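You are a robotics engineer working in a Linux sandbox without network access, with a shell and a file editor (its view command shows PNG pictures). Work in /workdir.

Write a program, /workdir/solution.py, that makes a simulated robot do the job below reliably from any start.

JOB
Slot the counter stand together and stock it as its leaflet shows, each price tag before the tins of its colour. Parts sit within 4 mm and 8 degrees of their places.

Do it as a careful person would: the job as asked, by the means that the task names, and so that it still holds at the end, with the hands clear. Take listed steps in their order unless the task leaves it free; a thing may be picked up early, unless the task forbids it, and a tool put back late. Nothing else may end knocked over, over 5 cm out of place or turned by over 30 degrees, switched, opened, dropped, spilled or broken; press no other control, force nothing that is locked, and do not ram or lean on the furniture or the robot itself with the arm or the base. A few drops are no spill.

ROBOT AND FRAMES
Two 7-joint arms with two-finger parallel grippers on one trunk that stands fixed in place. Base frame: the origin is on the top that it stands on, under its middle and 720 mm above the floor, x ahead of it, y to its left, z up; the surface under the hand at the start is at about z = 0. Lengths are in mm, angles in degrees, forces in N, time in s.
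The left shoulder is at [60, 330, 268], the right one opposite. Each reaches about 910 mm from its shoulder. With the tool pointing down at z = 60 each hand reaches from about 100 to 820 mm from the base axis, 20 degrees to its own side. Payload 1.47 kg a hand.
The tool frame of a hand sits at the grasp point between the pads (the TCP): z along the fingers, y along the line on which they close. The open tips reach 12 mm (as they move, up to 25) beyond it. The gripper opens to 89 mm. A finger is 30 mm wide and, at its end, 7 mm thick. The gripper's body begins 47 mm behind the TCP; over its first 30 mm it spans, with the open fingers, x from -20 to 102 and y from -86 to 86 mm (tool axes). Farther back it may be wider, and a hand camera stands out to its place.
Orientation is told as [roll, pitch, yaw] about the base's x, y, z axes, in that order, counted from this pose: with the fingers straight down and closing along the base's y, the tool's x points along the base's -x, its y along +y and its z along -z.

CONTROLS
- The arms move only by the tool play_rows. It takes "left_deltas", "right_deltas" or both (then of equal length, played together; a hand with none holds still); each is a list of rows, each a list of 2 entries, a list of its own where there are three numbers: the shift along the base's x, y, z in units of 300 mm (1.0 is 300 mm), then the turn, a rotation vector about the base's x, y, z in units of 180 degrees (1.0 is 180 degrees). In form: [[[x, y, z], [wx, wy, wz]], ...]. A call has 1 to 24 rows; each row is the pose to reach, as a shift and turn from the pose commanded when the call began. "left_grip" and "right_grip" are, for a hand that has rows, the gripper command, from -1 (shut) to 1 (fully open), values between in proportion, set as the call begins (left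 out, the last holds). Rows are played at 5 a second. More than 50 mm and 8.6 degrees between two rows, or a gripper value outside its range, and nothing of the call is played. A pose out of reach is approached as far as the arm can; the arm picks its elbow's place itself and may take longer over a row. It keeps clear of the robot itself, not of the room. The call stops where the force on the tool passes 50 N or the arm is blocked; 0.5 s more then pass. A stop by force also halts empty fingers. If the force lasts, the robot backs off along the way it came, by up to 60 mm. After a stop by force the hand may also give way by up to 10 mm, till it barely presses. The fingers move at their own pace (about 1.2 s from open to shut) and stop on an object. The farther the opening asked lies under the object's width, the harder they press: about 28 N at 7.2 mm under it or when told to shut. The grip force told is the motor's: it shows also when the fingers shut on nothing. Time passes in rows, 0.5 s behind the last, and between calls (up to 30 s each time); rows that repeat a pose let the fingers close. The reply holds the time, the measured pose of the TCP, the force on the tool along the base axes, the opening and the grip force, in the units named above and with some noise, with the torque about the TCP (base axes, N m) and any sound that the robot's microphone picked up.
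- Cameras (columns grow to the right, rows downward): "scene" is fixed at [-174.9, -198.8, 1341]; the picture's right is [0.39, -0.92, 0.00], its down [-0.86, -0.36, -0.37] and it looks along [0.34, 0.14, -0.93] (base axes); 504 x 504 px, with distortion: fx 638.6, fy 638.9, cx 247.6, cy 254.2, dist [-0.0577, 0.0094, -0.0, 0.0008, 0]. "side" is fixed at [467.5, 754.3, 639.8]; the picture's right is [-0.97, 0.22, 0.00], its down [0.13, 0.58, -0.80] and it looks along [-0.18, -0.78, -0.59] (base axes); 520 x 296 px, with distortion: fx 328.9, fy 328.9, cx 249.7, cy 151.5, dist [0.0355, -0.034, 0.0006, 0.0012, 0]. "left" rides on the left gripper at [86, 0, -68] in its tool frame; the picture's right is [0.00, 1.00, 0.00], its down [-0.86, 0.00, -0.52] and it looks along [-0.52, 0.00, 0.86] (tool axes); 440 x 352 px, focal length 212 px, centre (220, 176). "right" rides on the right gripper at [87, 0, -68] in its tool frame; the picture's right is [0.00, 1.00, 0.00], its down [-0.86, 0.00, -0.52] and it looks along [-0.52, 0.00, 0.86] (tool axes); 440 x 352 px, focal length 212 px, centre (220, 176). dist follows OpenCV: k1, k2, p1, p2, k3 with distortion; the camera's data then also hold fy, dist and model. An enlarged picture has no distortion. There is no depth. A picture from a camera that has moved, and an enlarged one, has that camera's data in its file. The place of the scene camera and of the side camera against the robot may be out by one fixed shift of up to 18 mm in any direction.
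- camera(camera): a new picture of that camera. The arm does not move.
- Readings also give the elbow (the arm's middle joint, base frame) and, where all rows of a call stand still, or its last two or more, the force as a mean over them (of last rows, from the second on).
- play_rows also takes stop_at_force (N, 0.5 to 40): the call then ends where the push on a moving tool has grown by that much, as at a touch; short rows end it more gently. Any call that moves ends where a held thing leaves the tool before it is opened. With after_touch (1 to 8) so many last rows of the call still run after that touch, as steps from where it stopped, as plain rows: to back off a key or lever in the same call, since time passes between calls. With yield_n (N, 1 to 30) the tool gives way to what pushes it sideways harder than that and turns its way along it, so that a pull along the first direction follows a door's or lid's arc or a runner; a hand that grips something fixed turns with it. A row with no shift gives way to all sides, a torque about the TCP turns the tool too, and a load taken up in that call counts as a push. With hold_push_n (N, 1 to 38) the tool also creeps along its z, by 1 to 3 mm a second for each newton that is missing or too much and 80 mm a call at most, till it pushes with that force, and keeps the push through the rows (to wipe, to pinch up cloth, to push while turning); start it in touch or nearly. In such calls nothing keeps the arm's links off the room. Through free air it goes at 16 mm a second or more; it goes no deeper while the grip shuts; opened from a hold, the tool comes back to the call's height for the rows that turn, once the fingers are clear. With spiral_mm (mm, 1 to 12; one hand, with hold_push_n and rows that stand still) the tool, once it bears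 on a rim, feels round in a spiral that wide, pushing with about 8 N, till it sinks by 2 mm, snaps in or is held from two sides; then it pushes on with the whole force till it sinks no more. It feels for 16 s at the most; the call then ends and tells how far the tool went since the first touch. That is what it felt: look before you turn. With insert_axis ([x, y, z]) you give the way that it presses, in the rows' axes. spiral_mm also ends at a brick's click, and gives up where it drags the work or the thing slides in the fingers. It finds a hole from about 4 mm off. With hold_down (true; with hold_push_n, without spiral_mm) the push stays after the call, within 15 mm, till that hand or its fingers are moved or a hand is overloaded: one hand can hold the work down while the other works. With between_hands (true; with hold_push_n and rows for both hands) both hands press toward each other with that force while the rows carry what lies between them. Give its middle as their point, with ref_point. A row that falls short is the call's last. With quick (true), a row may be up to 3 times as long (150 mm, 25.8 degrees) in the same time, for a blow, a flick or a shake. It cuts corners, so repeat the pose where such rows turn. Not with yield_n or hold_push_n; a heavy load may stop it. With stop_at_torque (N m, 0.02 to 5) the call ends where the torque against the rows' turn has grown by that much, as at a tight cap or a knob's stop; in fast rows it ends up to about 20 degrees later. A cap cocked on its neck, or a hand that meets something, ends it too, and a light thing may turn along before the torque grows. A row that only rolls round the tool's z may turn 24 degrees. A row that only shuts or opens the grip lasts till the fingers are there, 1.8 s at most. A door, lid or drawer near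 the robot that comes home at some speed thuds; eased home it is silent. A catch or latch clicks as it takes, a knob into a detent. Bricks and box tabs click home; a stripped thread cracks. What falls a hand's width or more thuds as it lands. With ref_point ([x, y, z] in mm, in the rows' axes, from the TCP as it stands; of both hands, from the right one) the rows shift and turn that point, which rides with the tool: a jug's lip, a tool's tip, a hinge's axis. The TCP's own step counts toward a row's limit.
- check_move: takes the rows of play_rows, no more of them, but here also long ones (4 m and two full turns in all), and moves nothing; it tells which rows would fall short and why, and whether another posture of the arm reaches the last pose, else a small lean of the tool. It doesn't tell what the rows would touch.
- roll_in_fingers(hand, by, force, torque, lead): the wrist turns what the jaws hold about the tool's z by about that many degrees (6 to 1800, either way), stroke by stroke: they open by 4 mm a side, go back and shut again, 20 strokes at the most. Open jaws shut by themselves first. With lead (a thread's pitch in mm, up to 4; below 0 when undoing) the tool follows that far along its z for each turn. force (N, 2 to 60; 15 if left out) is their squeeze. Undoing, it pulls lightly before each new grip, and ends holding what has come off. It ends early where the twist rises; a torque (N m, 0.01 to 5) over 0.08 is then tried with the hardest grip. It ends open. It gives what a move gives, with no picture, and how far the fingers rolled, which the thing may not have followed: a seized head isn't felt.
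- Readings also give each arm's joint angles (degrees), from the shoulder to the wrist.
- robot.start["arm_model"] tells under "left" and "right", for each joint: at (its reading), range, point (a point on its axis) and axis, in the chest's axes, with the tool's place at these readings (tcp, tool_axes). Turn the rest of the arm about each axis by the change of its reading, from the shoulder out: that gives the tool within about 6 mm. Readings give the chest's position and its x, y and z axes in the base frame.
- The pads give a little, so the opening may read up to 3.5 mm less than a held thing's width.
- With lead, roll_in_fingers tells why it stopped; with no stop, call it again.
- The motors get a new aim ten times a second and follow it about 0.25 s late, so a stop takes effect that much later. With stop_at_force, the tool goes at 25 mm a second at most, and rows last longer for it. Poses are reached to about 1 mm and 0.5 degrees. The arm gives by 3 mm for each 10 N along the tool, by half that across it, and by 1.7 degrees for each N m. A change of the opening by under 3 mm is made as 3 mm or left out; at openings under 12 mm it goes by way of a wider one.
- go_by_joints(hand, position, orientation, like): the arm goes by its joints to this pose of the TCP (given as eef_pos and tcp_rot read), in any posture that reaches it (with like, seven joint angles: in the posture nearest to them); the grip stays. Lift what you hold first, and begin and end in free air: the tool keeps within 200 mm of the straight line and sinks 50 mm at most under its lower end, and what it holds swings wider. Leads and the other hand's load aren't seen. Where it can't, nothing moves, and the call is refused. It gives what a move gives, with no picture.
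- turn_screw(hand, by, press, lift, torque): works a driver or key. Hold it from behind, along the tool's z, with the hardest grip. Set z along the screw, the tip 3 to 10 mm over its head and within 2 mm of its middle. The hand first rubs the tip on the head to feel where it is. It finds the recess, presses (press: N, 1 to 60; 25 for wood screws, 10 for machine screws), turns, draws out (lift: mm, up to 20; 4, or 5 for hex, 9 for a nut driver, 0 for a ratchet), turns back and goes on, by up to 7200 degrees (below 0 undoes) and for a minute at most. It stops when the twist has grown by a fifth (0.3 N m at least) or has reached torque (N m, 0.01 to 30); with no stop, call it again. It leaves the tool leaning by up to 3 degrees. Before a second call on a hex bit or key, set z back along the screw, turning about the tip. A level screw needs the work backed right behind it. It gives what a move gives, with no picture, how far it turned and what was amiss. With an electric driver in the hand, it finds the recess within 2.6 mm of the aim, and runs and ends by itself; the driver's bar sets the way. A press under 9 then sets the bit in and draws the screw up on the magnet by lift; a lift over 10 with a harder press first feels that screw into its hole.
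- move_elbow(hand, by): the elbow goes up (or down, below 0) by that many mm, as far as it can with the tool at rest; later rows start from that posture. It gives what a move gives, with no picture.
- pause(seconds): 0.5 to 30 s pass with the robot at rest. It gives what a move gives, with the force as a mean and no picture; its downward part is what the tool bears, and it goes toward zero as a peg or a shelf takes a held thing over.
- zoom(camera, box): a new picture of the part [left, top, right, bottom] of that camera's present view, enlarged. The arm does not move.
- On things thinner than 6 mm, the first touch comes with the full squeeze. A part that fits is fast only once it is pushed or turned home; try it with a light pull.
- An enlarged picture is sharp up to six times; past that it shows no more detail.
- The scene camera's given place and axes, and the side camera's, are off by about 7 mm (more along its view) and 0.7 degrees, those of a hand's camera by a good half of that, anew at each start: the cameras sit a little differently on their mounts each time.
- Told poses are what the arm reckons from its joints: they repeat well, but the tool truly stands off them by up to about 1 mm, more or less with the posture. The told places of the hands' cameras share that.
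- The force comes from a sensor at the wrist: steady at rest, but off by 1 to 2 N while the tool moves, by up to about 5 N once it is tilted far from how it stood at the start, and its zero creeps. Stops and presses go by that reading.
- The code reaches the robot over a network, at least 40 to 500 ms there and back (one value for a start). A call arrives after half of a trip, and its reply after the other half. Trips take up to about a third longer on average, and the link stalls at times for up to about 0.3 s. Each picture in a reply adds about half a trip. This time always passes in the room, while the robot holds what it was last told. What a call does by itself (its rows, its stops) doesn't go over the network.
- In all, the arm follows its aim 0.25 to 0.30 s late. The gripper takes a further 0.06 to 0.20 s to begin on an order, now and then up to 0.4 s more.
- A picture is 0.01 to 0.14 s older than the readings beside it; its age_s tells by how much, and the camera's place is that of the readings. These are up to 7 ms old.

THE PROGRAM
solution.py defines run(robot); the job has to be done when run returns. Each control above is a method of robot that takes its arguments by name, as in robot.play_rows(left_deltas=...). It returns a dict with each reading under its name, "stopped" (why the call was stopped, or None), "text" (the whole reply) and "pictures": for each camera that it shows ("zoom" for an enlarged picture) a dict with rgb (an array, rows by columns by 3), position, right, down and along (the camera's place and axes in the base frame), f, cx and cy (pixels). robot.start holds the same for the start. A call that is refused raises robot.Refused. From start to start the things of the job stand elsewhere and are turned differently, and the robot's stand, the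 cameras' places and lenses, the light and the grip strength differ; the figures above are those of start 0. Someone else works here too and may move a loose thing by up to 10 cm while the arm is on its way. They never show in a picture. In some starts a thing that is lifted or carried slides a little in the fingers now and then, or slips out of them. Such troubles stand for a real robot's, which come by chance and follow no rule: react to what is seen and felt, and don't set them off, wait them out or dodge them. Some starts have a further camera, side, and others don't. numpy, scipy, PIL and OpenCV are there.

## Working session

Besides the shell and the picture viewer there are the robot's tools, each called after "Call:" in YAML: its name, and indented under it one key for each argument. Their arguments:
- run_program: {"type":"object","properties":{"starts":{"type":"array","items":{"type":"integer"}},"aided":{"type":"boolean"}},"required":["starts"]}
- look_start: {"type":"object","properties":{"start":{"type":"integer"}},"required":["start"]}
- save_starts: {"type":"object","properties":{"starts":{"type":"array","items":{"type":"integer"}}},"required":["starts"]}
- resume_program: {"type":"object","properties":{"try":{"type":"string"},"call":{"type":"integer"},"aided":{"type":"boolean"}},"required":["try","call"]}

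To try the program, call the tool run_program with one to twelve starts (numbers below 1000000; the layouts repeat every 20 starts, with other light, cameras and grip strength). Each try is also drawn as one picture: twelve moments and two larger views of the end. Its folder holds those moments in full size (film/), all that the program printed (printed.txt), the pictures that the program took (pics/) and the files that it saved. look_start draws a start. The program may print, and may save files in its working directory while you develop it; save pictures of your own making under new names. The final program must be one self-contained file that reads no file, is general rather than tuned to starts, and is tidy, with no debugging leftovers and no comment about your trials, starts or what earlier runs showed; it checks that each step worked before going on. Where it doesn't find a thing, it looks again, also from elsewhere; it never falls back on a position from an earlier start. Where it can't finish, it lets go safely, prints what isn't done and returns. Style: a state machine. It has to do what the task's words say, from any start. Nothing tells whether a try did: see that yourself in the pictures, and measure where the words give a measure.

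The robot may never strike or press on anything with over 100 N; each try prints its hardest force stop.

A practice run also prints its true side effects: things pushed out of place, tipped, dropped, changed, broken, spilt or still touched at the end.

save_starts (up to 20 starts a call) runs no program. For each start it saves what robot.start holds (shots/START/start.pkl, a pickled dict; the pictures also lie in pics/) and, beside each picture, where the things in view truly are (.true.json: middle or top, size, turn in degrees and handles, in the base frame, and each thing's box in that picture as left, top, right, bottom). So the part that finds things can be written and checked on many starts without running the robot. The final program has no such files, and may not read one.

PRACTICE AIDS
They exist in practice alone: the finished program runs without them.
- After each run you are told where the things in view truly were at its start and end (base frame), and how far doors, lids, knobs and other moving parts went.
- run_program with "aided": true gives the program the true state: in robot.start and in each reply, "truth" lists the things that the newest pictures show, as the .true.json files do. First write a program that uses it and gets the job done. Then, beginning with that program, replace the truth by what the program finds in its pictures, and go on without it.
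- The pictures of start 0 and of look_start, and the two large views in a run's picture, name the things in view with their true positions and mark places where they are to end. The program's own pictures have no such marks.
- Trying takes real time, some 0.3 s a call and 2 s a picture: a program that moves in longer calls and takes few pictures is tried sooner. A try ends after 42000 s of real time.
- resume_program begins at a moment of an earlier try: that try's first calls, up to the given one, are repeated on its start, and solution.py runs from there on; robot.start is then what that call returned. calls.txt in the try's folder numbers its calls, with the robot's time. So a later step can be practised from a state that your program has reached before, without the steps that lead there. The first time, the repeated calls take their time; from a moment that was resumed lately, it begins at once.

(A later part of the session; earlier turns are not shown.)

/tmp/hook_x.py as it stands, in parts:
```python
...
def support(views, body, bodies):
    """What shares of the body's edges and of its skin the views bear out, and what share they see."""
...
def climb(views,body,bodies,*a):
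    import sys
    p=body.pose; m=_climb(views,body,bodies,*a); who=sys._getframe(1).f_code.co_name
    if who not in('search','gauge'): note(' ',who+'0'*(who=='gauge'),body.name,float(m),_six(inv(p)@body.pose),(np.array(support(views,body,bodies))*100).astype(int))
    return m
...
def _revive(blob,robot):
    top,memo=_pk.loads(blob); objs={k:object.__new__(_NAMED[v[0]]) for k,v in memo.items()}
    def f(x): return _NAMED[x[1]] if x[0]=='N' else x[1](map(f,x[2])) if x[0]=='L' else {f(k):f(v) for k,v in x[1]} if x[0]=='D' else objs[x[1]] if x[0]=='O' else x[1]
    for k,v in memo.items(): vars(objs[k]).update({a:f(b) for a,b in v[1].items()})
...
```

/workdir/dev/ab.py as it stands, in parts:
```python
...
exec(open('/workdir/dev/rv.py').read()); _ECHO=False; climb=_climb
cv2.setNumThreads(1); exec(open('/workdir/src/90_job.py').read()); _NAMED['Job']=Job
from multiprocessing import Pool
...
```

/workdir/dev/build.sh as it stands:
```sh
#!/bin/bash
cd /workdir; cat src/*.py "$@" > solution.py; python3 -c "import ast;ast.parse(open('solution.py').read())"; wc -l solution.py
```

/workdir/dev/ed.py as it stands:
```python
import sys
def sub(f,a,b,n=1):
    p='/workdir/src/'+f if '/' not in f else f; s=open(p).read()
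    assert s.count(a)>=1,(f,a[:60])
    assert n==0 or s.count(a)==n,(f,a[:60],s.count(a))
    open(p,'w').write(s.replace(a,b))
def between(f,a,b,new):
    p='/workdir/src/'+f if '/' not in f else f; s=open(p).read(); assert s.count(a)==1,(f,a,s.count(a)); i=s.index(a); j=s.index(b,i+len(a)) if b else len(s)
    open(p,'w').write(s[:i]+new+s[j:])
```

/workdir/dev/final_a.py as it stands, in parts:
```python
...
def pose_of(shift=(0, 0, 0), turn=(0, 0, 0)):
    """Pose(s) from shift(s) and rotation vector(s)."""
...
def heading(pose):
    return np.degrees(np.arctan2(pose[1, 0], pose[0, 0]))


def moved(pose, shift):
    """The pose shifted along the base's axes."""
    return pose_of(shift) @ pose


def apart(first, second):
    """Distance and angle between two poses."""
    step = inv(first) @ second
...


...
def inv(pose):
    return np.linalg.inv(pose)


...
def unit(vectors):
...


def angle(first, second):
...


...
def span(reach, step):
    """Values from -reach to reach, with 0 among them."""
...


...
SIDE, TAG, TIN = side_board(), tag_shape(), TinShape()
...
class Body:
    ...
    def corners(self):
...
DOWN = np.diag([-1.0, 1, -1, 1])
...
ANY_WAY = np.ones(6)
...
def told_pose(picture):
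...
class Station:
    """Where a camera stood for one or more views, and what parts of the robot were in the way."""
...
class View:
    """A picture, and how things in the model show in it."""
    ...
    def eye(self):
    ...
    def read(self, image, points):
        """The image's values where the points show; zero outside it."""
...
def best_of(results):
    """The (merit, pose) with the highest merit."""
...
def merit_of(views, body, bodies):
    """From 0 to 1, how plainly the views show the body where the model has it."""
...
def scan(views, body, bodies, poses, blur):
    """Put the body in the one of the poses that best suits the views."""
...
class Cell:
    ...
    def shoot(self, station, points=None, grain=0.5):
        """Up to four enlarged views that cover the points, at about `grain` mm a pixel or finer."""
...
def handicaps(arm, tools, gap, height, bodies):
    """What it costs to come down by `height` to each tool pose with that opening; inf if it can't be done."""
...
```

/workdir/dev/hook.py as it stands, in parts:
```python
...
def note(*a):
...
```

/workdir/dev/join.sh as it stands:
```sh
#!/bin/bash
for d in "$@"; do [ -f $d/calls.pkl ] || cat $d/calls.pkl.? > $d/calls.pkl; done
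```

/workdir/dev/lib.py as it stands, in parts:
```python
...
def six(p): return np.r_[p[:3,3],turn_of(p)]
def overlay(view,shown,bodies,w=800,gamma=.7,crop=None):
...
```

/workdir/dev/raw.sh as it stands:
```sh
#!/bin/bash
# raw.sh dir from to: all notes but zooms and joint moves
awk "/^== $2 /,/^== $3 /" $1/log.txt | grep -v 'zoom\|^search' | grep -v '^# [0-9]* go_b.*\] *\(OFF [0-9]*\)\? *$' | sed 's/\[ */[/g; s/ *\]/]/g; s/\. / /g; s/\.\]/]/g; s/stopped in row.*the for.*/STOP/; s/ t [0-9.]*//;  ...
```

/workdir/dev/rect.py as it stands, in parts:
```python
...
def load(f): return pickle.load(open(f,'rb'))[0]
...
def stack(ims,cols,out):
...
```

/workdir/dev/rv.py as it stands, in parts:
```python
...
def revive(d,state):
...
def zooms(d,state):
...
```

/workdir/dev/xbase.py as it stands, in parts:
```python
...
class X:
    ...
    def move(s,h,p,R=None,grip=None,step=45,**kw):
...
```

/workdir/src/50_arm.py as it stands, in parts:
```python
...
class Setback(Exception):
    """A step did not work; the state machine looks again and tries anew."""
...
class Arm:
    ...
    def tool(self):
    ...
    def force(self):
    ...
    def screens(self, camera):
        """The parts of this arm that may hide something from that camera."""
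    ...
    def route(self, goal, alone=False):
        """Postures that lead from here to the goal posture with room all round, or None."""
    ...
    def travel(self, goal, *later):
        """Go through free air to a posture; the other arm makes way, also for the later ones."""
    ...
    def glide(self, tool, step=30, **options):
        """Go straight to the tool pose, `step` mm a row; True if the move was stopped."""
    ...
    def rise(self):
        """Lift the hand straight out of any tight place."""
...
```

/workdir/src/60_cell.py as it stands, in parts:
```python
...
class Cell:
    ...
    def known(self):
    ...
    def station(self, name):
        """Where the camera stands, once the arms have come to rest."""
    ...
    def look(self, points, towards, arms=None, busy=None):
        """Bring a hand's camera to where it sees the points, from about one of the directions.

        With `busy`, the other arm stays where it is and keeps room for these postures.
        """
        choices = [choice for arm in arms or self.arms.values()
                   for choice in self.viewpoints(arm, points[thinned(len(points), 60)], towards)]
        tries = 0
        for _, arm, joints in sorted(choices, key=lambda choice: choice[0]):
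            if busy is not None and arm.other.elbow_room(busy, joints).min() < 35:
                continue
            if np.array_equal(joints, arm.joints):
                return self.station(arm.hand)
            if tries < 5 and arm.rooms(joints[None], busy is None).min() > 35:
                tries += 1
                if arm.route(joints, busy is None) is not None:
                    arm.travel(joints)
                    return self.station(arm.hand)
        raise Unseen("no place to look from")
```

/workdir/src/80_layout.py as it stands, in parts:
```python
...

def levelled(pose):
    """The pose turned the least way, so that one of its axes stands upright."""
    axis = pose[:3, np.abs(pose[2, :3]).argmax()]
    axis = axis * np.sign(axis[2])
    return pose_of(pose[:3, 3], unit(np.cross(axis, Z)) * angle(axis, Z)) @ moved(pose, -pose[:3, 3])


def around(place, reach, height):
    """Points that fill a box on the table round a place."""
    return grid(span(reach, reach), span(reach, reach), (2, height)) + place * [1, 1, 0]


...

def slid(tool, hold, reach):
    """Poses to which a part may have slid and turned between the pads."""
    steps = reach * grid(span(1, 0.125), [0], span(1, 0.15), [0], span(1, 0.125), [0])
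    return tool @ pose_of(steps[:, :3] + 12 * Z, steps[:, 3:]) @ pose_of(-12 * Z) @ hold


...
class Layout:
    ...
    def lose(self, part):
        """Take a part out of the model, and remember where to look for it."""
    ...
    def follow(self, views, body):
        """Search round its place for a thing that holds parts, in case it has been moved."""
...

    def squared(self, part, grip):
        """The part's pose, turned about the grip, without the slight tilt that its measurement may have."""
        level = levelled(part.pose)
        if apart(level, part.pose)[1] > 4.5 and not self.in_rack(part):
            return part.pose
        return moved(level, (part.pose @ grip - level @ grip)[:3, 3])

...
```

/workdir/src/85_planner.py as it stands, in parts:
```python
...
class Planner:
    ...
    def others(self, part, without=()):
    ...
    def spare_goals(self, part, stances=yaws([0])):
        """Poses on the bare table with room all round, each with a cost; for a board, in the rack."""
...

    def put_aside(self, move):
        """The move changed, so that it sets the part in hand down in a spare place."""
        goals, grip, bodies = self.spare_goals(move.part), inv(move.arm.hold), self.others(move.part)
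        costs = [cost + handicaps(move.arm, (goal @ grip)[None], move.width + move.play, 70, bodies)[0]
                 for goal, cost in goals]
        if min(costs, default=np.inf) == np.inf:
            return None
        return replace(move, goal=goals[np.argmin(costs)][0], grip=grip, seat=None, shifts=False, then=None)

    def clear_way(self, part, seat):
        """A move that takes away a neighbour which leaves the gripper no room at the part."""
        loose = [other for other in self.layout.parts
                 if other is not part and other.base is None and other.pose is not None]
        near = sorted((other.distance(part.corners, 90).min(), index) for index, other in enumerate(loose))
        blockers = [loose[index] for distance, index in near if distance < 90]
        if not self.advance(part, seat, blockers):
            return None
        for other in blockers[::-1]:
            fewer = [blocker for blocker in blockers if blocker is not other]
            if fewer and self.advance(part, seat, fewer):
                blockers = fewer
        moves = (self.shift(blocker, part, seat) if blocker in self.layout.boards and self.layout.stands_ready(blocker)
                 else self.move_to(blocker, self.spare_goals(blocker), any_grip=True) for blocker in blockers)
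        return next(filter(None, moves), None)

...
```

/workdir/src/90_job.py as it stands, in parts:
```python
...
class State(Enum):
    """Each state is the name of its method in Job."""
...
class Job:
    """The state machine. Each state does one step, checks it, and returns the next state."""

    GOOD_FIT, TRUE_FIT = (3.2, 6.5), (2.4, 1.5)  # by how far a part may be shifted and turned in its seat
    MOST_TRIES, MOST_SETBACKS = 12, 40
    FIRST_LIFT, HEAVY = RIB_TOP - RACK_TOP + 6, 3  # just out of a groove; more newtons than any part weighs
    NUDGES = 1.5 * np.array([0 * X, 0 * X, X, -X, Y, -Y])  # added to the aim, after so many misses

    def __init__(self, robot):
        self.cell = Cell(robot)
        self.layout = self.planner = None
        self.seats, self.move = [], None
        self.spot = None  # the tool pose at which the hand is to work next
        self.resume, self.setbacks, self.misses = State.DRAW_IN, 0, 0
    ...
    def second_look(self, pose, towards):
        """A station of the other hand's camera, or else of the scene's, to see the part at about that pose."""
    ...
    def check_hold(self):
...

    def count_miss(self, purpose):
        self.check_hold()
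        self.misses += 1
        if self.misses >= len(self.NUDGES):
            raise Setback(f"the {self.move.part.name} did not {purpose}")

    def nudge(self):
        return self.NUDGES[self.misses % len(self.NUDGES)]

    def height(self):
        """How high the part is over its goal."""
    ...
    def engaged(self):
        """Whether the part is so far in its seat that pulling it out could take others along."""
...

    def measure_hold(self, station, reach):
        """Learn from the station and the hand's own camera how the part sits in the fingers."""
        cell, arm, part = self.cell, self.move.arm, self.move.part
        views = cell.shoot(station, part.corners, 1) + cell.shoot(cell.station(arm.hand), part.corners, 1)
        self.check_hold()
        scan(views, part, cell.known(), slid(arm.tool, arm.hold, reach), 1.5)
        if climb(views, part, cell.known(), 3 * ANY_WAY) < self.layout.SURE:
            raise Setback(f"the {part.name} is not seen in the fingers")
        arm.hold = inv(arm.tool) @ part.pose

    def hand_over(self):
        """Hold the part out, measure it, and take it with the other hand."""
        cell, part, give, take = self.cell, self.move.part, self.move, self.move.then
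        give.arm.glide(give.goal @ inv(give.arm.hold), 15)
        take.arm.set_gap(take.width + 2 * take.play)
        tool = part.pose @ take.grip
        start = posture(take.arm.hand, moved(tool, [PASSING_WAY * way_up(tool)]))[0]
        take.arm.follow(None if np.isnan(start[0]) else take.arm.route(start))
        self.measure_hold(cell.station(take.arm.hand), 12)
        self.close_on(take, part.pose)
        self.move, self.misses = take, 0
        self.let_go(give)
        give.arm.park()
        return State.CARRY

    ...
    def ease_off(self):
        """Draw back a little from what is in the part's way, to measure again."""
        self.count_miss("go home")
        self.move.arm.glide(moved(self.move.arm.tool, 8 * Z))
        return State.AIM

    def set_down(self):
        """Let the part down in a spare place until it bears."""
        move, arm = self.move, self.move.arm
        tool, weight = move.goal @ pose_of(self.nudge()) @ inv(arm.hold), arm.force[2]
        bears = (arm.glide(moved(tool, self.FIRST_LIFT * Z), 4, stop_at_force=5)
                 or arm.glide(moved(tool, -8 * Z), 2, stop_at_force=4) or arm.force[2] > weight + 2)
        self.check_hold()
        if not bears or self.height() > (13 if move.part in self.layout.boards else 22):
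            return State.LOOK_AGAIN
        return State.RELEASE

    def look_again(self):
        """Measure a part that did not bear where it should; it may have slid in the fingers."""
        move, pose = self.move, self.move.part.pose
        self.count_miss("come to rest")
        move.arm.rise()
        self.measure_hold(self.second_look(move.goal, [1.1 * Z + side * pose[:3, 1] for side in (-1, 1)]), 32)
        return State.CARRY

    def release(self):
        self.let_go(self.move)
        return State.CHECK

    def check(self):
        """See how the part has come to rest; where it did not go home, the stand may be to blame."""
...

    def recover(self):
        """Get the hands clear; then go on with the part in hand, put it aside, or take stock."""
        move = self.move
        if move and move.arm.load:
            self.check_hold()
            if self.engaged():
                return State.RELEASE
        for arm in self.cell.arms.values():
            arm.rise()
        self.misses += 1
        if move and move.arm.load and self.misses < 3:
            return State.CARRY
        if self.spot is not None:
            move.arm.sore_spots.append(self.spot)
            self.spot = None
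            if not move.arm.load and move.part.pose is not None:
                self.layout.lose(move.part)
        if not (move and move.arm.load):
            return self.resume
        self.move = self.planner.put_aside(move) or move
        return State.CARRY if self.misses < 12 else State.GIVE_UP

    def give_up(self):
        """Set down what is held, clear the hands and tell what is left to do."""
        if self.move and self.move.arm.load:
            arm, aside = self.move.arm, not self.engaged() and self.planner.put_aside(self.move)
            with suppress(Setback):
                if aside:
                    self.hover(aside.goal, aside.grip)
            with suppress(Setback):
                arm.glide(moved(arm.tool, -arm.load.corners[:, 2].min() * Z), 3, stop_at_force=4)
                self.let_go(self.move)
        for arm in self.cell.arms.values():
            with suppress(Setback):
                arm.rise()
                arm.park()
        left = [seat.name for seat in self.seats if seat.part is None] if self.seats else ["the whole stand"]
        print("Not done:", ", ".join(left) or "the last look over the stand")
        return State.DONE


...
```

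```bash
cd /workdir && cp -r src dev/src_bak_a && cat > /tmp/e.py <<'E'
exec(open('/workdir/dev/ed.py').read())
sub('80_layout.py','''def slid(tool, hold, reach):
    """Poses to which a part may have slid and turned between the pads."""''','''def slid(tool, hold, reach, swing=0):
    """Poses to which a part may have slid and turned between the pads, besides swinging by that angle."""''')
sub('80_layout.py','steps[:, 3:]) @ pose_of(-12 * Z) @ hold','steps[:, 3:] + swing * Y) @ pose_of(-12 * Z) @ hold')
sub('80_layout.py','''    def squared(self, part, grip):''','''    def find_in_fingers(self, views, arm, reach):
        """Learn how the arm's load sits, be it even swung round between the pads; False if the views don't tell."""
        part, bodies, results = arm.load, self.cell.known(), [(self.SURE, arm.load.pose)]
        for swing in (0, -35, 35, -70, 70, -105, 105):
            poses = slid(arm.tool, arm.hold, reach, swing)
            part.pose = poses[len(poses) // 2]
            scan(views, part, bodies, poses, 1.5)
            results.append((climb(views, part, bodies, 3 * ANY_WAY) - 0.08 * bool(swing), part.pose))
            if results[-1][0] > self.PLAIN:
                break
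        merit, part.pose = best_of(results)
        arm.hold = inv(arm.tool) @ part.pose
        return merit > self.SURE

    def squared(self, part, grip):''')
sub('60_cell.py','''                if arm.route(joints, busy is None) is not None:
                    arm.travel(joints)
                    return self.station(arm.hand)
''','''                way = arm.route(joints, busy is None)
                if way is None:
                    continue
                if busy is None:
                    arm.travel(joints)
                else:
                    arm.follow(way)
                return self.station(arm.hand)
''')
E
python3 /tmp/e.py; cat > /tmp/a.py <<'E'
exec(open('/workdir/dev/rv.py').read())
from PIL import Image
d='/workdir/runs/061_start312'
job,cell,L,V=revive(d,82); arm=job.move.arm; hold0=arm.hold
def pic(n):
    p=json.load(open(f'/workdir/runs/060_start312/pics/{n}_zoom.json')); p['rgb']=np.array(Image.open(f'/workdir/runs/060_start312/pics/{n}_zoom.png').convert('RGB')); return p
ims=[]
for a,b in ((505,507),(524,526)):
    A,B=pic(a),pic(b); tool=told_pose(B)@inv(cell.mounts['right'])
    cell.readings['right_eef_pos']=tool[:3,3]; cell.readings['right_tcp_rot']=Rotation.from_matrix((tool@DOWN)[:3,:3]).as_euler('xyz',degrees=True)
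    arm.hold=hold0; arm.load.pose=arm.tool@arm.hold
    views=[View(Station(cell.cameras[n],told_pose(P),arm.screens(n)),P) for n,P in (('left',A),('right',B))]
    t=time.time(); print(L.find_in_fingers(views,arm,32),time.time()-t,six(arm.tool),'hold',arm.hold[:3,3],arm.hold[:3,2],'lowest under tcp',arm.tool[2,3]-arm.load.corners[:,2].min(), 'was',hold0[:3,3])
    ims+=[overlay(v,[arm.load],cell.known(),400) for v in views]
stack(ims,4,'/workdir/my/m.png')
E
python3 /tmp/a.py
```

```text
  find_in_fingers vanilla tin 0.18 [ 2.3  1.8  0.3 -2.1  0.3 -3.1] [ 22  75 127]
  find_in_fingers vanilla tin 0.29 [ 0.7  0.5 -0.8 -1.4 -2.   0.7] [44 76 86]
  find_in_fingers vanilla tin 0.29 [ 0.  -4.8  4.2  4.1  4.4 -1.4] [ 28  78 132]
  find_in_fingers vanilla tin 0.51 [ 1.2 -0.6  0.4  0.3  0.1  0.5] [64 80 93]
  find_in_fingers vanilla tin 0.30 [ 0.7 -0.3  3.3 -2.  -0.5 -1.5] [ 34  81 120]
  find_in_fingers vanilla tin 0.57 [-0.6  0.  -0.6 -1.6  1.3  1.1] [95 76 94]
  find_in_fingers vanilla tin 0.30 [-1.8  1.8 -1.9  0.9  1.  -4.6] [ 34  76 130]
True 1.7688407897949219 [ 279.55 -494.37  112.35  179.86   -0.14  -35.99] hold [-32.95  -0.53   9.61] [0.99 0.03 0.14] lowest under tcp 38.60184617151765 was [ 0.    0.   32.43]
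  find_in_fingers vanilla tin 0.19 [ 1.2  0.2  1.4  0.3 -0.8 -0.4] [ 20  79 131]
  find_in_fingers vanilla tin 0.19 [ 1.9 -1.  -0.  -0.4 -0.4 -1.7] [34 76 88]
  find_in_fingers vanilla tin 0.10 [ 2.3  4.5  0.1  2.4 -4.2  1.5] [12 80 90]
  find_in_fingers vanilla tin 0.61 [-1.   0.1 -0.7 -0.9  1.   0.4] [89 84 95]
  find_in_fingers vanilla tin 0.33 [-1.9  2.4  2.  -0.9 -1.4 -4.4] [ 36  83 136]
  find_in_fingers vanilla tin 0.61 [-0.9 -0.3 -0.7 -1.9  0.7  0.7] [89 85 94]
  find_in_fingers vanilla tin 0.35 [ 0.2  0.5 -0.2  0.4  0.6 -0.7] [ 35  81 119]
True 1.7088234424591064 [ 190.96 -539.39  112.12  179.87   -0.15  -35.98] hold [-32.98  -0.9    9.41] [0.99 0.02 0.15] lowest under tcp 38.73506457300171 was [ 0.    0.   32.43]
```

View /workdir/my/m.png

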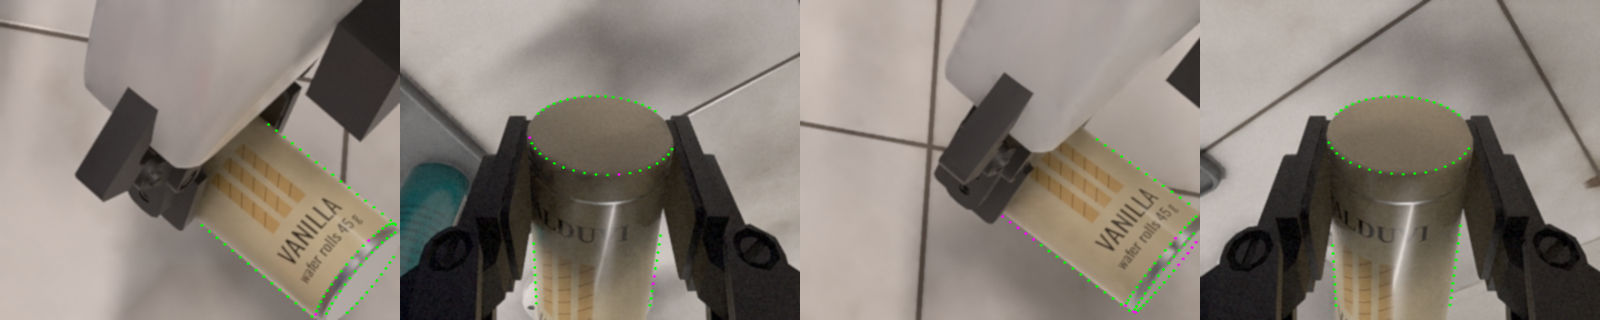

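```bash
cd /workdir && cat > /tmp/e.py <<'E'
exec(open('/workdir/dev/ed.py').read())
between('80_layout.py','def levelled(pose):','def around(','''def aimed(pose, axis, direction):
    """The pose turned the least way, so that what pointed along the axis points in that direction."""
    return pose_of(pose[:3, 3], unit(np.cross(axis, direction)) * angle(axis, direction)) @ moved(pose, -pose[:3, 3])


def levelled(pose):
    """The pose turned the least way, so that one of its axes stands upright."""
    axis = pose[:3, np.abs(pose[2, :3]).argmax()]
    return aimed(pose, axis * np.sign(axis[2]), Z)


''')
between('85_planner.py','    def put_aside(self, move):','    def clear_way(','''    def put_aside(self, move):
        """The move changed, so that it sets the part in hand down in a spare place; at a pinch, lying."""
        part, grip, axis = move.part, inv(move.arm.hold), move.part.pose[:3, 2]
        for stance in (np.eye(4), moved(aimed(part.pose, axis, axis * [1, 1, 0]), -part.place)):
            goals = self.spare_goals(part, [stance])
            costs = [cost + handicaps(move.arm, (goal @ grip)[None], move.width + move.play, 70, self.others(part))[0]
                     for goal, cost in goals]
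            if min(costs, default=np.inf) < np.inf:
                return replace(move, goal=goals[np.argmin(costs)][0], grip=grip, seat=None, shifts=False, then=None)
        return None

''')
J='90_job.py'
sub(J,'    MOST_TRIES, MOST_SETBACKS = 12, 40\n','    MOST_MISSES, MOST_TRIES, MOST_SETBACKS = 12, 12, 40  # in a move, at a seat, and in all\n')
sub(J,'''        self.check_hold()
        return State.HAND_OVER if move.then else State.AIM if move.seat else State.SET_DOWN
''','''        self.check_hold()
        if move.then or move.seat:
            return State.HAND_OVER if move.then else State.AIM
        return State.LOOK_AGAIN if move.part.shape is TIN and not self.misses else State.SET_DOWN
''')
between(J,'    def measure_hold(self, station, reach):','    def hand_over(self):','''    def measure_hold(self, station, reach):
        """Learn from the station and the hand's own camera how the part sits in the fingers; False if it's unseen."""
        cell, arm, part = self.cell, self.move.arm, self.move.part
        views = cell.shoot(station, part.corners, 1) + cell.shoot(cell.station(arm.hand), part.corners, 1)
        self.check_hold()
        return self.layout.find_in_fingers(views, arm, reach)

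''')
sub(J,'''        self.measure_hold(cell.station(take.arm.hand), 12)
''','''        if not self.measure_hold(cell.station(take.arm.hand), 12):
            raise Setback(f"the {part.name} is not seen in the fingers")
''')
between(J,'    def set_down(self):','    def release(self):','''    def set_down(self):
        """Let the part down in a spare place until it bears; at the last try, however high or low that is."""
        move, arm, last = self.move, self.move.arm, self.misses >= self.MOST_MISSES
        tool, weight = move.goal @ pose_of(self.nudge()) @ inv(arm.hold), arm.force[2]
        bears = (arm.glide(moved(tool, self.FIRST_LIFT * Z), 4, stop_at_force=5)
                 or arm.glide(moved(tool, -(tool[2, 3] if last else 8) * Z), 2, stop_at_force=4)
                 or arm.force[2] > weight + 2)
        self.check_hold()
        if last or bears and self.height() <= (13 if move.part in self.layout.boards else 22):
            return State.RELEASE
        return State.LOOK_AGAIN

    def look_again(self):
        """Measure a part that may have slid in the fingers; if it has swung or keeps missing, it is put aside."""
        move, arm, pose = self.move, self.move.arm, self.move.part.pose
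        self.misses += 1
        arm.rise()
        self.measure_hold(self.second_look(move.goal, [1.1 * Z + side * pose[:3, 1] for side in (-1, 1)]), 32)
        if self.misses > 2 or apart(inv(move.grip), arm.hold)[1] > 25:
            arm.sore_spots.append(self.spot)
            self.move = self.planner.put_aside(move) or move
        return State.CARRY

''')
between(J,'    def recover(self):','    def give_up(self):','''    def recover(self):
        """Get the hands clear; then go on with the part in hand, or else take stock."""
        move = self.move
        holds = move and move.arm.load
        if holds:
            self.check_hold()
            if self.engaged():
                return State.RELEASE
        for arm in self.cell.arms.values():
            arm.rise()
        if holds:
            return State.LOOK_AGAIN
        if self.spot is not None:
            move.arm.sore_spots.append(self.spot)
            self.spot = None
            if move.part.pose is not None:
                self.layout.lose(move.part)
        return self.resume

''')
between(J,'    def count_miss(self, purpose):','    def nudge(self):','')
sub(J,'''        self.count_miss("go home")
''','''        self.check_hold()
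        self.misses += 1
        if self.misses >= len(self.NUDGES):
            raise Setback(f"the {self.move.part.name} did not go home")
''')
E
python3 /tmp/e.py; grep -h -A1 "gauge .* tin .* 3$" runs/05[3-7]*/log.txt runs/061*/log.txt | grep -B1 "hold err\|SETBACK" | grep gauge | awk '{printf "%s:%s ",$2,$4}'; echo;  grep -h -A1 "gauge .* tin .* 2$" runs/05[3-7]*/log.txt runs/061*/log.txt | grep -B1 "hold err\|SETBACK" | grep gauge | awk '{printf "%s ",$4}'; ls -d runs/05[3-7]* | wc -l
```

```text
strawberry:0.54 pandan:0.49 vanilla:0.55 pandan:0.51 vanilla:0.53 strawberry:0.56 pandan:0.39 vanilla:0.55 strawberry:0.59 pandan:0.56 vanilla:0.60 strawberry:0.54 pandan:0.45 vanilla:0.42 pandan:0.36 vanilla:0.37 pandan:0.45 strawberry:0.53 pandan:0.38 vanilla:0.36 pandan:0.53 vanilla:0.63 strawberry:0.52 pandan:0.22 pandan:0.00 pandan:0.43 vanilla:0.00 vanilla:0.40 
0.65 0.58 0.59 0.62 0.64 0.59 0.60 0.73 0.63 0.60 0.61 0.57 0.61 0.58 0.48 0.59 0.58 0.63 0.50 0.60 0.60 0.63 0.60 0.53 0.67 0.67 0.55 0.67 0.50 0.57 0.56 0.65 0.60 0.63 0.55 11
```

```bash
cd /workdir && cat >> dev/hook.py <<'E'
def _swing(name,lean,z):
    """once, before that state: fold the held tin on the table"""
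    f=getattr(Job,name)
    def g(s):
        setattr(Job,name,f); arm=s.move.arm; t0=arm.target; up=pose_of([*t0[:2,3],130],heading(t0@DOWN)*Z)@DOWN
        arm.glide(up@pose_of(turn=lean*Y),8); low=moved(up,(z-130)*Z)
        arm.glide(moved(low,20*Z)@pose_of(turn=lean*Y),4); arm.glide(low,3); arm.glide(t0,10); note('SWUNG')
        return f(s)
    setattr(Job,name,g)
E
python3 dev/mk.py "runs/061_start312:82:_swing('set_down',-55,36)" "runs/061_start312:134:_swing('carry',-55,55)"
```

```text
2874 solution.py
resume 061_start312 set_down call 490 t 1057.9
resume 061_start312 carry call 812 t 1730.1
```

Call:
resume_program:
  try: "061_start312"
  call: 490

```text
start 312: the program ran to its end; ended at 1208 s after 66 calls; force stops 0; side effects: none; picture: runs/062_start312/film.png
truly, at the start (base frame, mm): stand foot middle [334.0, -34.0, 27.0], turned -1.0 degrees; sloping side board middle [316.0, 281.0, 65.0], turned -95.0 degrees; sloping side board middle [360.0, 277.0, 65.0], turned -95.0 degrees; low front board middle [228.0, 289.0, 28.0], turned -95.0 degrees; middle board middle [272.0, 285.0, 32.0], turned -95.0 degrees; header board middle [404.0, 273.0, 86.0], turned -95.0 degrees; strawberry price tag middle [202.0, -337.0, 26.0], turned -93.0 degrees; strawberry wafer tin middle [273.0, -265.0, 52.0], turned -93.0 degrees; strawberry wafer tin middle [343.0, -345.0, 52.0], turned -93.0 degrees; pandan price tag middle [210.0, -185.0, 26.0], turned -93.0 degrees; pandan wafer tin middle [255.0, -339.0, 52.0], turned 164.0 degrees; pandan wafer tin middle [352.0, -194.0, 52.0], turned -93.0 degrees; vanilla price tag middle [206.0, -261.0, 26.0], turned -93.0 degrees; vanilla wafer tin middle [277.0, -189.0, 52.0], turned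 -93.0 degrees; vanilla wafer tin middle [348.0, -269.0, 52.0], turned -93.0 degrees; strawberry wafer multipack middle [501.0, -406.0, 257.0], turned 87.0 degrees
truly, at the end (base frame, mm): stand foot middle [334.0, -34.0, 27.0], turned -1.0 degrees; sloping side board middle [230.0, -31.0, 69.0], turned 89.0 degrees; sloping side board middle [440.0, -36.0, 69.0], turned 89.0 degrees; low front board middle [332.0, -99.0, 48.0], turned -1.0 degrees; middle board middle [335.0, -34.0, 74.0], turned -1.0 degrees; header board middle [337.0, 32.0, 138.0], turned -1.0 degrees; strawberry price tag middle [269.0, -98.0, 60.0], turned 179.0 degrees; strawberry wafer tin middle [273.0, -265.0, 52.0], turned -93.0 degrees; strawberry wafer tin middle [343.0, -345.0, 52.0], turned -93.0 degrees; pandan price tag middle [333.0, -100.0, 60.0], turned -1.0 degrees; pandan wafer tin middle [255.0, -339.0, 52.0], turned 163.0 degrees; pandan wafer tin middle [352.0, -194.0, 52.0], turned -93.0 degrees; vanilla price tag middle [206.0, -261.0, 26.0], turned -93.0 degrees; vanilla wafer tin middle [266.0, -494.0, 48.0], turned -78.0 degrees; vanilla wafer tin middle [348.0, -269.0, 52.0], turned -93.0 degrees; tin tray middle [281.0, -266.0, 17.0], turned -93.0 degrees
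truly, parts that move: left full carton flap turns from 0 (shut) to 190 (open) degrees: 243 at the start, 243 to 243 on the way, 243 at the end
```

Call:
resume_program:
  try: "061_start312"
  call: 812

```text
start 312: the program ran to its end; ended at 2560 s after 410 calls; force stops 0; side effects: none; picture: runs/063_start312/film.png
truly, at the start (base frame, mm): stand foot middle [334.0, -34.0, 27.0], turned -1.0 degrees; sloping side board middle [316.0, 281.0, 65.0], turned -95.0 degrees; sloping side board middle [360.0, 277.0, 65.0], turned -95.0 degrees; low front board middle [228.0, 289.0, 28.0], turned -95.0 degrees; middle board middle [272.0, 285.0, 32.0], turned -95.0 degrees; header board middle [404.0, 273.0, 86.0], turned -95.0 degrees; strawberry price tag middle [202.0, -337.0, 26.0], turned -93.0 degrees; strawberry wafer tin middle [273.0, -265.0, 52.0], turned -93.0 degrees; strawberry wafer tin middle [343.0, -345.0, 52.0], turned -93.0 degrees; pandan price tag middle [210.0, -185.0, 26.0], turned -93.0 degrees; pandan wafer tin middle [255.0, -339.0, 52.0], turned 164.0 degrees; pandan wafer tin middle [352.0, -194.0, 52.0], turned -93.0 degrees; vanilla price tag middle [206.0, -261.0, 26.0], turned -93.0 degrees; vanilla wafer tin middle [277.0, -189.0, 52.0], turned -93.0 degrees; vanilla wafer tin middle [348.0, -269.0, 52.0], turned -93.0 degrees; strawberry wafer multipack middle [501.0, -406.0, 257.0], turned 87.0 degrees
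truly, at the end (base frame, mm): stand foot middle [334.0, -34.0, 27.0], turned -1.0 degrees; sloping side board middle [229.0, -31.0, 69.0], turned 89.0 degrees; sloping side board middle [439.0, -36.0, 69.0], turned 89.0 degrees; low front board middle [333.0, -99.0, 48.0], turned -1.0 degrees; middle board middle [334.0, -33.0, 74.0], turned -1.0 degrees; header board middle [335.0, 33.0, 138.0], turned -1.0 degrees; strawberry price tag middle [269.0, -98.0, 60.0], turned 178.0 degrees; strawberry wafer tin middle [273.0, 0.0, 93.0], turned 31.0 degrees; strawberry wafer tin middle [343.0, -345.0, 52.0], turned -93.0 degrees; pandan price tag middle [333.0, -99.0, 60.0], turned -1.0 degrees; pandan wafer tin middle [255.0, -339.0, 52.0], turned 164.0 degrees; pandan wafer tin middle [333.0, -2.0, 93.0], turned -9.0 degrees; vanilla price tag middle [394.0, -101.0, 60.0], turned -1.0 degrees; vanilla wafer tin middle [397.0, -2.0, 93.0], turned -13.0 degrees; vanilla wafer tin middle [347.0, -269.0, 52.0], turned -93.0 degrees; counter stand leaflet middle [610.0, 124.0, 133.0], turned -96.0 degrees
truly, parts that move: left full carton flap turns from 0 (shut) to 190 (open) degrees: 243 at the start, 243 to 243 on the way, 243 at the end; cardboard liner flap turns from 0 (shut) to 93 (open) degrees: 93 at the start, 93 to 93 on the way, 93 at the end
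Setback: the vanilla tin has slid too far in the fingers.
Setback: the vanilla tin has slid too far in the fingers.
Setback: the vanilla tin has slid too far in the fingers.
```

```bash
cd /workdir && dev/raw.sh runs/062_start312 0 6 110 | head -40; dev/raw.sh runs/063_start312 0 40 110 | grep -v "^#" | head -70
```

```text
== 0 set_down vanilla tin
# 5 r [280.5 -494.7 104.5] [0 0.1 -162.1] F [0.7 0.3 0] gap 43.20 
# 6 r [280.4 -494.5 72.1] [0 0.1 -162.1] F [0.2 0.3 -0.4] gap 43.20 
depth -7.83
== 1 look_again vanilla tin
# 7 r [280.4 -493.6 192.9] [0 0.1 -162.1] F [0.5 0.6 -0.7] gap 43.20 
 find_in_fingers vanilla tin 0.49 [-1 3 0.4 -3.9 -1 -1.5] [88 57 125]
 find_in_fingers vanilla tin 0.49 [0.5 -1.4 2.3 -1 -0 0.8] [88 59 124]
 find_in_fingers vanilla tin 0.24 [-0.2 -4 4.3 -0.2 -2.9 0.3] [36 73 107]
 find_in_fingers vanilla tin 0.24 [1.1 -2.7 2 1 5.1 -1] [33 68 71]
 find_in_fingers vanilla tin 0.21 [0.3 1 -1.8 1.6 -1.3 -1.3] [29 59 121]
 find_in_fingers vanilla tin 0.40 [-6.5 2.1 -1.4 -2.4 -3.8 0.7] [32 81 48]
 find_in_fingers vanilla tin 0.28 [-2.5 0.1 -0.7 0.7 -0.7 -0.4] [35 74 90]
== 2 carry vanilla tin
== 3 set_down vanilla tin
# 17 r [269.7 -490.6 80.2] [0.5 32.1 -141.4] F [1 -0.4 -0.9] gap 43.20 
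# 18 r [270.6 -490.5 57.3] [0.4 32 -141.5] F [1 0 0] gap 43.20 STOP
depth 0.97
== 4 release vanilla tin
# 19 r [270.6 -490.5 57.4] [0.4 32 -141.5] F [1.5 -0.1 -0.1] gap 53.20 
# 20 r [270.2 -490.4 101.8] [0.4 32 -141.5] F [1.1 0.2 -0.4] gap 53.20 
== 5 check vanilla tin
 confirm vanilla tin 0.50 [0.1 0.3 -0.4 -0.1 0 -0] [100 49 83]
# 23 r [269.4 -490.3 161.5] [0.4 32 -141.5] F [1.5 0.4 -0.6] gap 53.20 
== 6 choose 
== 0 carry vanilla tin
== 1 aim vanilla tin
 gauge vanilla tin 0.63 3
!! SETBACK the vanilla tin has slid too far in the fingers
== 2 recover vanilla tin
== 3 look_again vanilla tin
 find_in_fingers vanilla tin 0.55 [-1.8 0.3 1.2 -0.6 -0.1 0.3] [57 89 152]
 find_in_fingers vanilla tin 0.63 [-1.2 -3.7 3.6 0.4 1.3 -0.2] [63 98 115]
 find_in_fingers vanilla tin 0.58 [-1.2 0.9 4.6 -0.5 -0.2 1.8] [72 86 133]
 find_in_fingers vanilla tin 0.37 [-0 1.5 -2 -0.2 -1.6 2] [29 98 100]
 find_in_fingers vanilla tin 0.46 [0.1 -5.6 3.4 -8.2 0.1 0.1] [49 91 114]
 find_in_fingers vanilla tin 0.38 [0.6 2 -0 2.6 -2.9 3.2] [36 97 82]
 find_in_fingers vanilla tin 0.27 [-1.1 4.4 1.3 1.6 0.6 -0.7] [33 99 126]
== 4 carry vanilla tin
== 5 aim vanilla tin
 gauge vanilla tin 0.54 2
hold err [0.3 -16.6 8.2 -19 0.9 0.1]
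== 6 lower vanilla tin
== 7 press vanilla tin
depth 1.53
== 8 release vanilla tin
== 9 check vanilla tin
 gauge vanilla tin 0.53 2
sits vanilla tin False [0 -8.1 3.1 11.6 0.1 0]
== 10 inspect 
 gauge side board 0.73 6
sits side board True [-0.2 -0.2 -0.2 0.2 0.1 -0]
 gauge side board 0.79 6
sits side board True [0.2 -0.3 0.6 0.1 0.2 0]
 gauge header board 0.69 6
sits header board True [0.4 0.2 0.5 0.7 0 0.2]
 gauge middle board 0.78 6
sits middle board True [0.4 0.2 -0 -0 -0.1 -0.1]
 gauge front board 0.68 6
sits front board True [0.3 0 1.1 -0.7 -0.1 -0]
 gauge strawberry tag 0.72 6
sits strawberry tag True [-0.6 0.2 1.1 0.6 0.2 180]
 gauge pandan tag 0.74 6
sits pandan tag True [0.8 0.2 1.1 -0.9 -0.2 0.1]
 gauge vanilla tag 0.60 6
sits vanilla tag True [-0.1 0.1 1.2 -0.8 0.4 -0.2]
 gauge strawberry tin 0.66 6
sits strawberry tin True [-0 -0.4 0.1 0.1 0.2 36.1]
 gauge pandan tin 0.62 6
sits pandan tin True [-0.9 -0.9 0.3 0.3 0.1 0]
 gauge vanilla tin 0.60 6
sits vanilla tin False [0.4 -3.8 4.4 18.8 -0.1 1]
 gauge vanilla tin 0.66 8
sits vanilla tin False [0.3 -3.8 4.4 18.8 -0.2 1]
== 11 choose 
 study vanilla tin 0.82 [-1.6 -6.4 -0.9 -7.4 1.5 1] [100 85 38]
 study vanilla tin 0.49 [0.5 -9.1 1 0.4 0.4 -1.3] [77 41 47]
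 confirm vanilla tin 0.81 [0 0 -0.1 -0 -0.1 -0] [100 84 38]
MOVE vanilla tin left cost 80 [394.8 -11.7 93.2 11.4 0.5 3.2] -> vanilla tin grip [-0 -0.7 42.6 0 9 -90]
== 12 reach vanilla tin
 confirm vanilla tin 0.59 [0 -1.7 -0.4 -0 -0.4 0] [65 81 64]
== 13 grasp vanilla tin
== 14 carry vanilla tin
== 15 aim vanilla tin
 gauge vanilla tin 0.70 2
!! SETBACK the vanilla tin has slid too far in the fingers
== 16 recover vanilla tin
== 17 look_again vanilla tin
 find_in_fingers vanilla tin 0.62 [-0 0 -1.4 1 -0.1 0.7] [84 84 145]
== 18 carry vanilla tin
== 19 aim vanilla tin
 gauge vanilla tin 0.53 3
!! SETBACK the vanilla tin has slid too far in the fingers
== 20 recover vanilla tin
== 21 look_again vanilla tin
```

```bash
cd /workdir && dev/join.sh runs/062* runs/063*; cat > /tmp/a.py <<'E'
exec(open('/workdir/dev/rv.py').read())
d='/workdir/runs/063_start312'
ims=[]
for s in (1,3,5):
    job,cell,L,V=revive(d,s+1); z=zooms(d,s); print(z, six(job.move.grip@job.move.arm.hold))
    for i in z[-2:]: ims.append(overlay(V[i],[job.move.part],cell.known(),440))
stack(ims[::2]+ims[1::2],3,'/workdir/my/m.png')
E
python3 /tmp/a.py; dev/raw.sh runs/063_start312 5 9 120;  dev/raw.sh runs/063_start312 21 60 120 | grep -v "^#\|gauge\|True"
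```

```text
[12, 17, 30, 41] [ -0.21  -5.83  12.32 -14.72   0.1   -0.03]
[52, 54] [ -1.97 -18.92  -2.66 -15.28   0.04   0.31]
[58, 62, 71] [  0.33 -16.64   8.24 -19.     0.88   0.15]
== 5 aim vanilla tin
# 59 r [399.4 5.1 230.3] [-0.1 24.2 -91.8] F [1 1 -0.6] gap 44.00 STOP
# 60 r [398.8 4.9 238.1] [-0.2 24.2 -91.9] F [1.3 0.9 -1.3] gap 44.00 
 gauge vanilla tin 0.54 2
hold err [0.3 -16.6 8.2 -19 0.9 0.1]
== 6 lower vanilla tin
# 72 r [397.5 4 194.1] [0.4 25.7 -91.7] F [1.1 -1.8 0.4] gap 44.00 
# 73 r [395 2.9 150.2] [0.9 27 -91.1] F [1.2 -2.4 0] gap 44.00 
# 74 r [394.2 2.4 135.6] [0.8 27.8 -91.3] F [1.1 -2.9 -0.6] gap 44.00 
# 75 r [394.6 3.6 128] [0.9 28.3 -91.1] F [0.9 0.4 -0.6] gap 44.00 
== 7 press vanilla tin
# 76 r [395.8 3.4 126.4] [0.6 28.3 -91.2] F [1.1 0.4 0.6] gap 44.00 STOP
# 77 r [396.2 3.6 126.1] [0.9 27.9 -91.3] F [0.7 0.9 0.9] gap 44.00 STOP
depth 1.53
== 8 release vanilla tin
# 78 r [395.3 3 126.2] [0.9 27.9 -91.4] F [1.4 0.9 0.4] gap 49.20 
# 79 r [394.7 3.1 171.3] [0.9 27.9 -91.3] F [1.3 -0.6 0.1] gap 49.20 
== 9 check vanilla tin
== 21 look_again vanilla tin
 find_in_fingers vanilla tin 0.63 [0.1 0.5 -0.9 0.2 0.2 0.6] [85 86 152]
== 22 carry vanilla tin
== 23 set_down vanilla tin
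depth 3.26
== 24 release vanilla tin
== 25 check vanilla tin
 confirm vanilla tin 0.60 [-2 -0.6 -1 -0.2 0.1 0] [93 71 97]
== 26 inspect 
== 27 choose 
MOVE vanilla tin right cost 73 [128 105.1 46.5 -0.2 0.1 -18.7] -> vanilla tin grip [0 0.2 36.7 0 9 -90]
== 28 reach vanilla tin
 confirm vanilla tin 0.52 [1 -0.3 -0.1 -0 0.1 -0] [98 62 95]
== 29 grasp vanilla tin
== 30 carry vanilla tin
== 31 aim vanilla tin
hold err [0.2 1 1.6 -0.1 0 0]
== 32 lower vanilla tin
== 33 press vanilla tin
depth 1.16
== 34 release vanilla tin
== 35 check vanilla tin
rss 382 cpu 148
```

View /workdir/my/m.png

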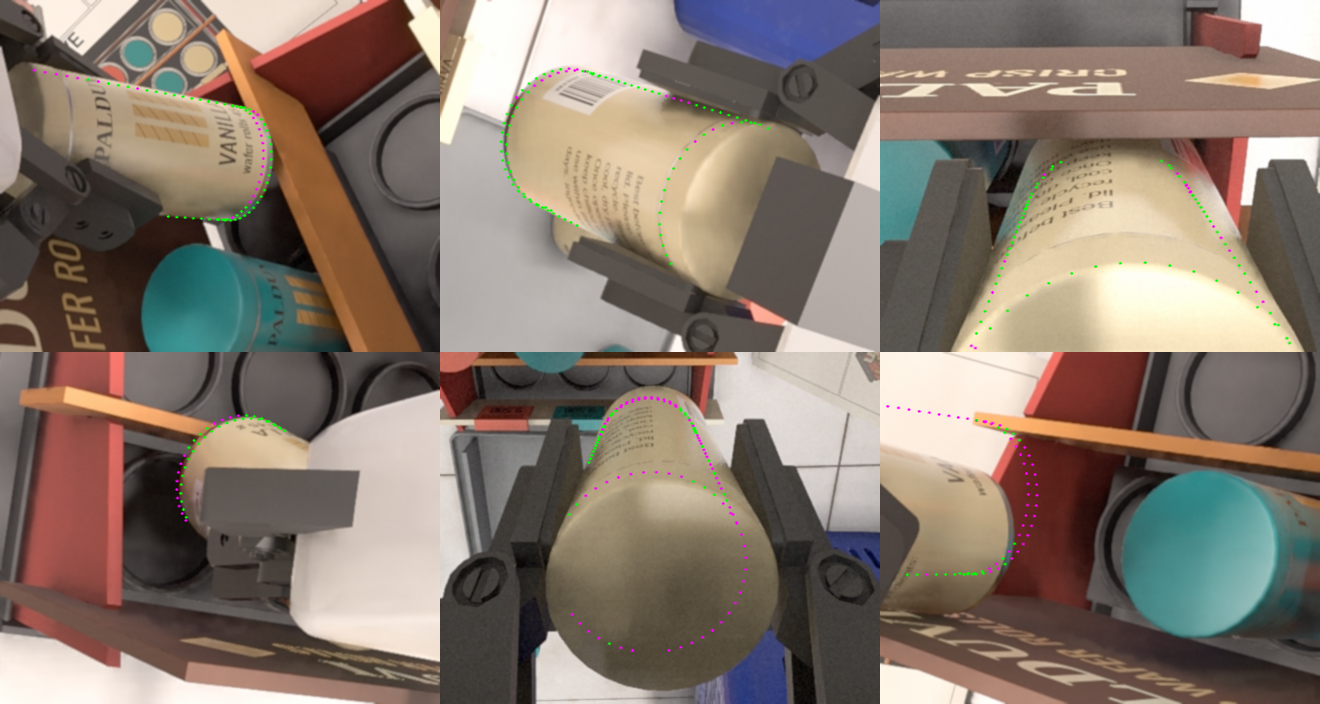

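```bash
cd /workdir && cat > /tmp/cases.py <<'E'
exec(open('/workdir/dev/rv.py').read()); _ECHO=False
from PIL import Image
def cases():
    job,cell,L,V=revive('/workdir/runs/061_start312',82); arm=job.move.arm; hold0=arm.hold
    def pic(n):
        p=json.load(open(f'/workdir/runs/060_start312/pics/{n}_zoom.json')); p['rgb']=np.array(Image.open(f'/workdir/runs/060_start312/pics/{n}_zoom.png').convert('RGB')); return p
    for a,b in ((505,507),(524,526)):
        A,B=pic(a),pic(b); tool=told_pose(B)@inv(cell.mounts['right'])
        cell.readings['right_eef_pos']=tool[:3,3]; cell.readings['right_tcp_rot']=Rotation.from_matrix((tool@DOWN)[:3,:3]).as_euler('xyz',degrees=True)
        arm.hold=hold0; arm.load.pose=arm.tool@arm.hold
        yield L,arm,[View(Station(cell.cameras[n],told_pose(P),arm.screens(n)),P) for n,P in (('left',A),('right',B))]
    for d,s in (('062',1),('063',3),('063',17),('063',21)):
        d=f'/workdir/runs/{d}_start312'; h=_revive(pickle.load(open(d+'/jobs.pkl','rb'))[s][2],None).move.arm.hold
        job,cell,L,V=revive(d,s+1); arm=job.move.arm; arm.hold=h; arm.load.pose=arm.tool@h
        yield L,arm,[V[i] for i in zooms(d,s)]
E
cat > /tmp/a.py <<'E'
exec(open('/tmp/cases.py').read())
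ims=[]
for L,arm,views in cases():
    part,bodies=arm.load,L.cell.known(); h0=arm.hold; res=[]
    for swing in span(105,35):
        poses=slid(arm.tool,h0,32,swing); part.pose=poses[len(poses)//2]
        scan(views,part,bodies,poses,2.5); m0=merit_of(views,part,bodies)
        scan(views,part,bodies,slid(arm.tool,inv(arm.tool)@part.pose,14),1.2)
        m=climb(views,part,bodies,2*ANY_WAY); res.append((m,part.pose))
        print(int(swing),'%.2f %.2f'%(m0,m),six(inv(arm.tool)@part.pose@inv(h0)).round(0),(np.array(support(views,part,bodies))*100).astype(int)) if m>.45 else 0
    part.pose=best_of(res)[1]; print()
    ims+=[overlay(v,[part],bodies,260) for v in views]
stack(ims[::2]+ims[1::2],6,'/workdir/my/m.png')
E
python3 /tmp/a.py
```

```text
-105 0.46 0.57 [  -1.   -0.   14. -177.  -82.  179.] [96 73 94]
-70 0.40 0.52 [  -3.    1.   17. -179.  -83.  179.] [67 79 95]

-105 0.49 0.61 [  -1.   -0.   14. -178.  -81.  179.] [88 85 95]
-70 0.25 0.46 [ -1.   0.  12.  22. -89. -21.] [59 85 90]
70 0.25 0.46 [-60.   2.  10. -19.  85. -20.] [ 59  78 115]
105 0.32 0.46 [-59.   2.  10.  -2.  87.  -5.] [ 47  83 100]

-105 0.32 0.47 [-19.  -2. -24. 180. -29. 180.] [51 81 28]
-35 0.34 0.49 [  7.   0. -24.   0. -32.   0.] [ 87  57 123]
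0 0.40 0.49 [  7.   0. -24.   1. -32.  -0.] [ 92  58 122]

-35 0.52 0.62 [-8. -1.  4.  0.  2. -0.] [ 76  86 133]
0 0.51 0.63 [-3.  0.  1. -0.  2.  1.] [ 87  81 134]
35 0.42 0.64 [-4.  0.  0.  0.  1.  1.] [ 84  81 133]
70 0.26 0.48 [-47.  -1.   9.  -1.  35.  -1.] [ 50  92 118]

-35 0.47 0.62 [-1. -0.  1. -0.  1. -1.] [ 85  84 147]
0 0.49 0.62 [-1. -0.  1. -0.  1. -1.] [ 86  84 147]

-35 0.44 0.63 [ 0.  0.  1.  0.  0. -0.] [ 85  86 151]
0 0.59 0.63 [ 0.  0.  1.  0.  0. -1.] [ 84  86 152]
35 0.46 0.64 [0. 0. 1. 0. 0. 0.] [ 85  88 151]
```

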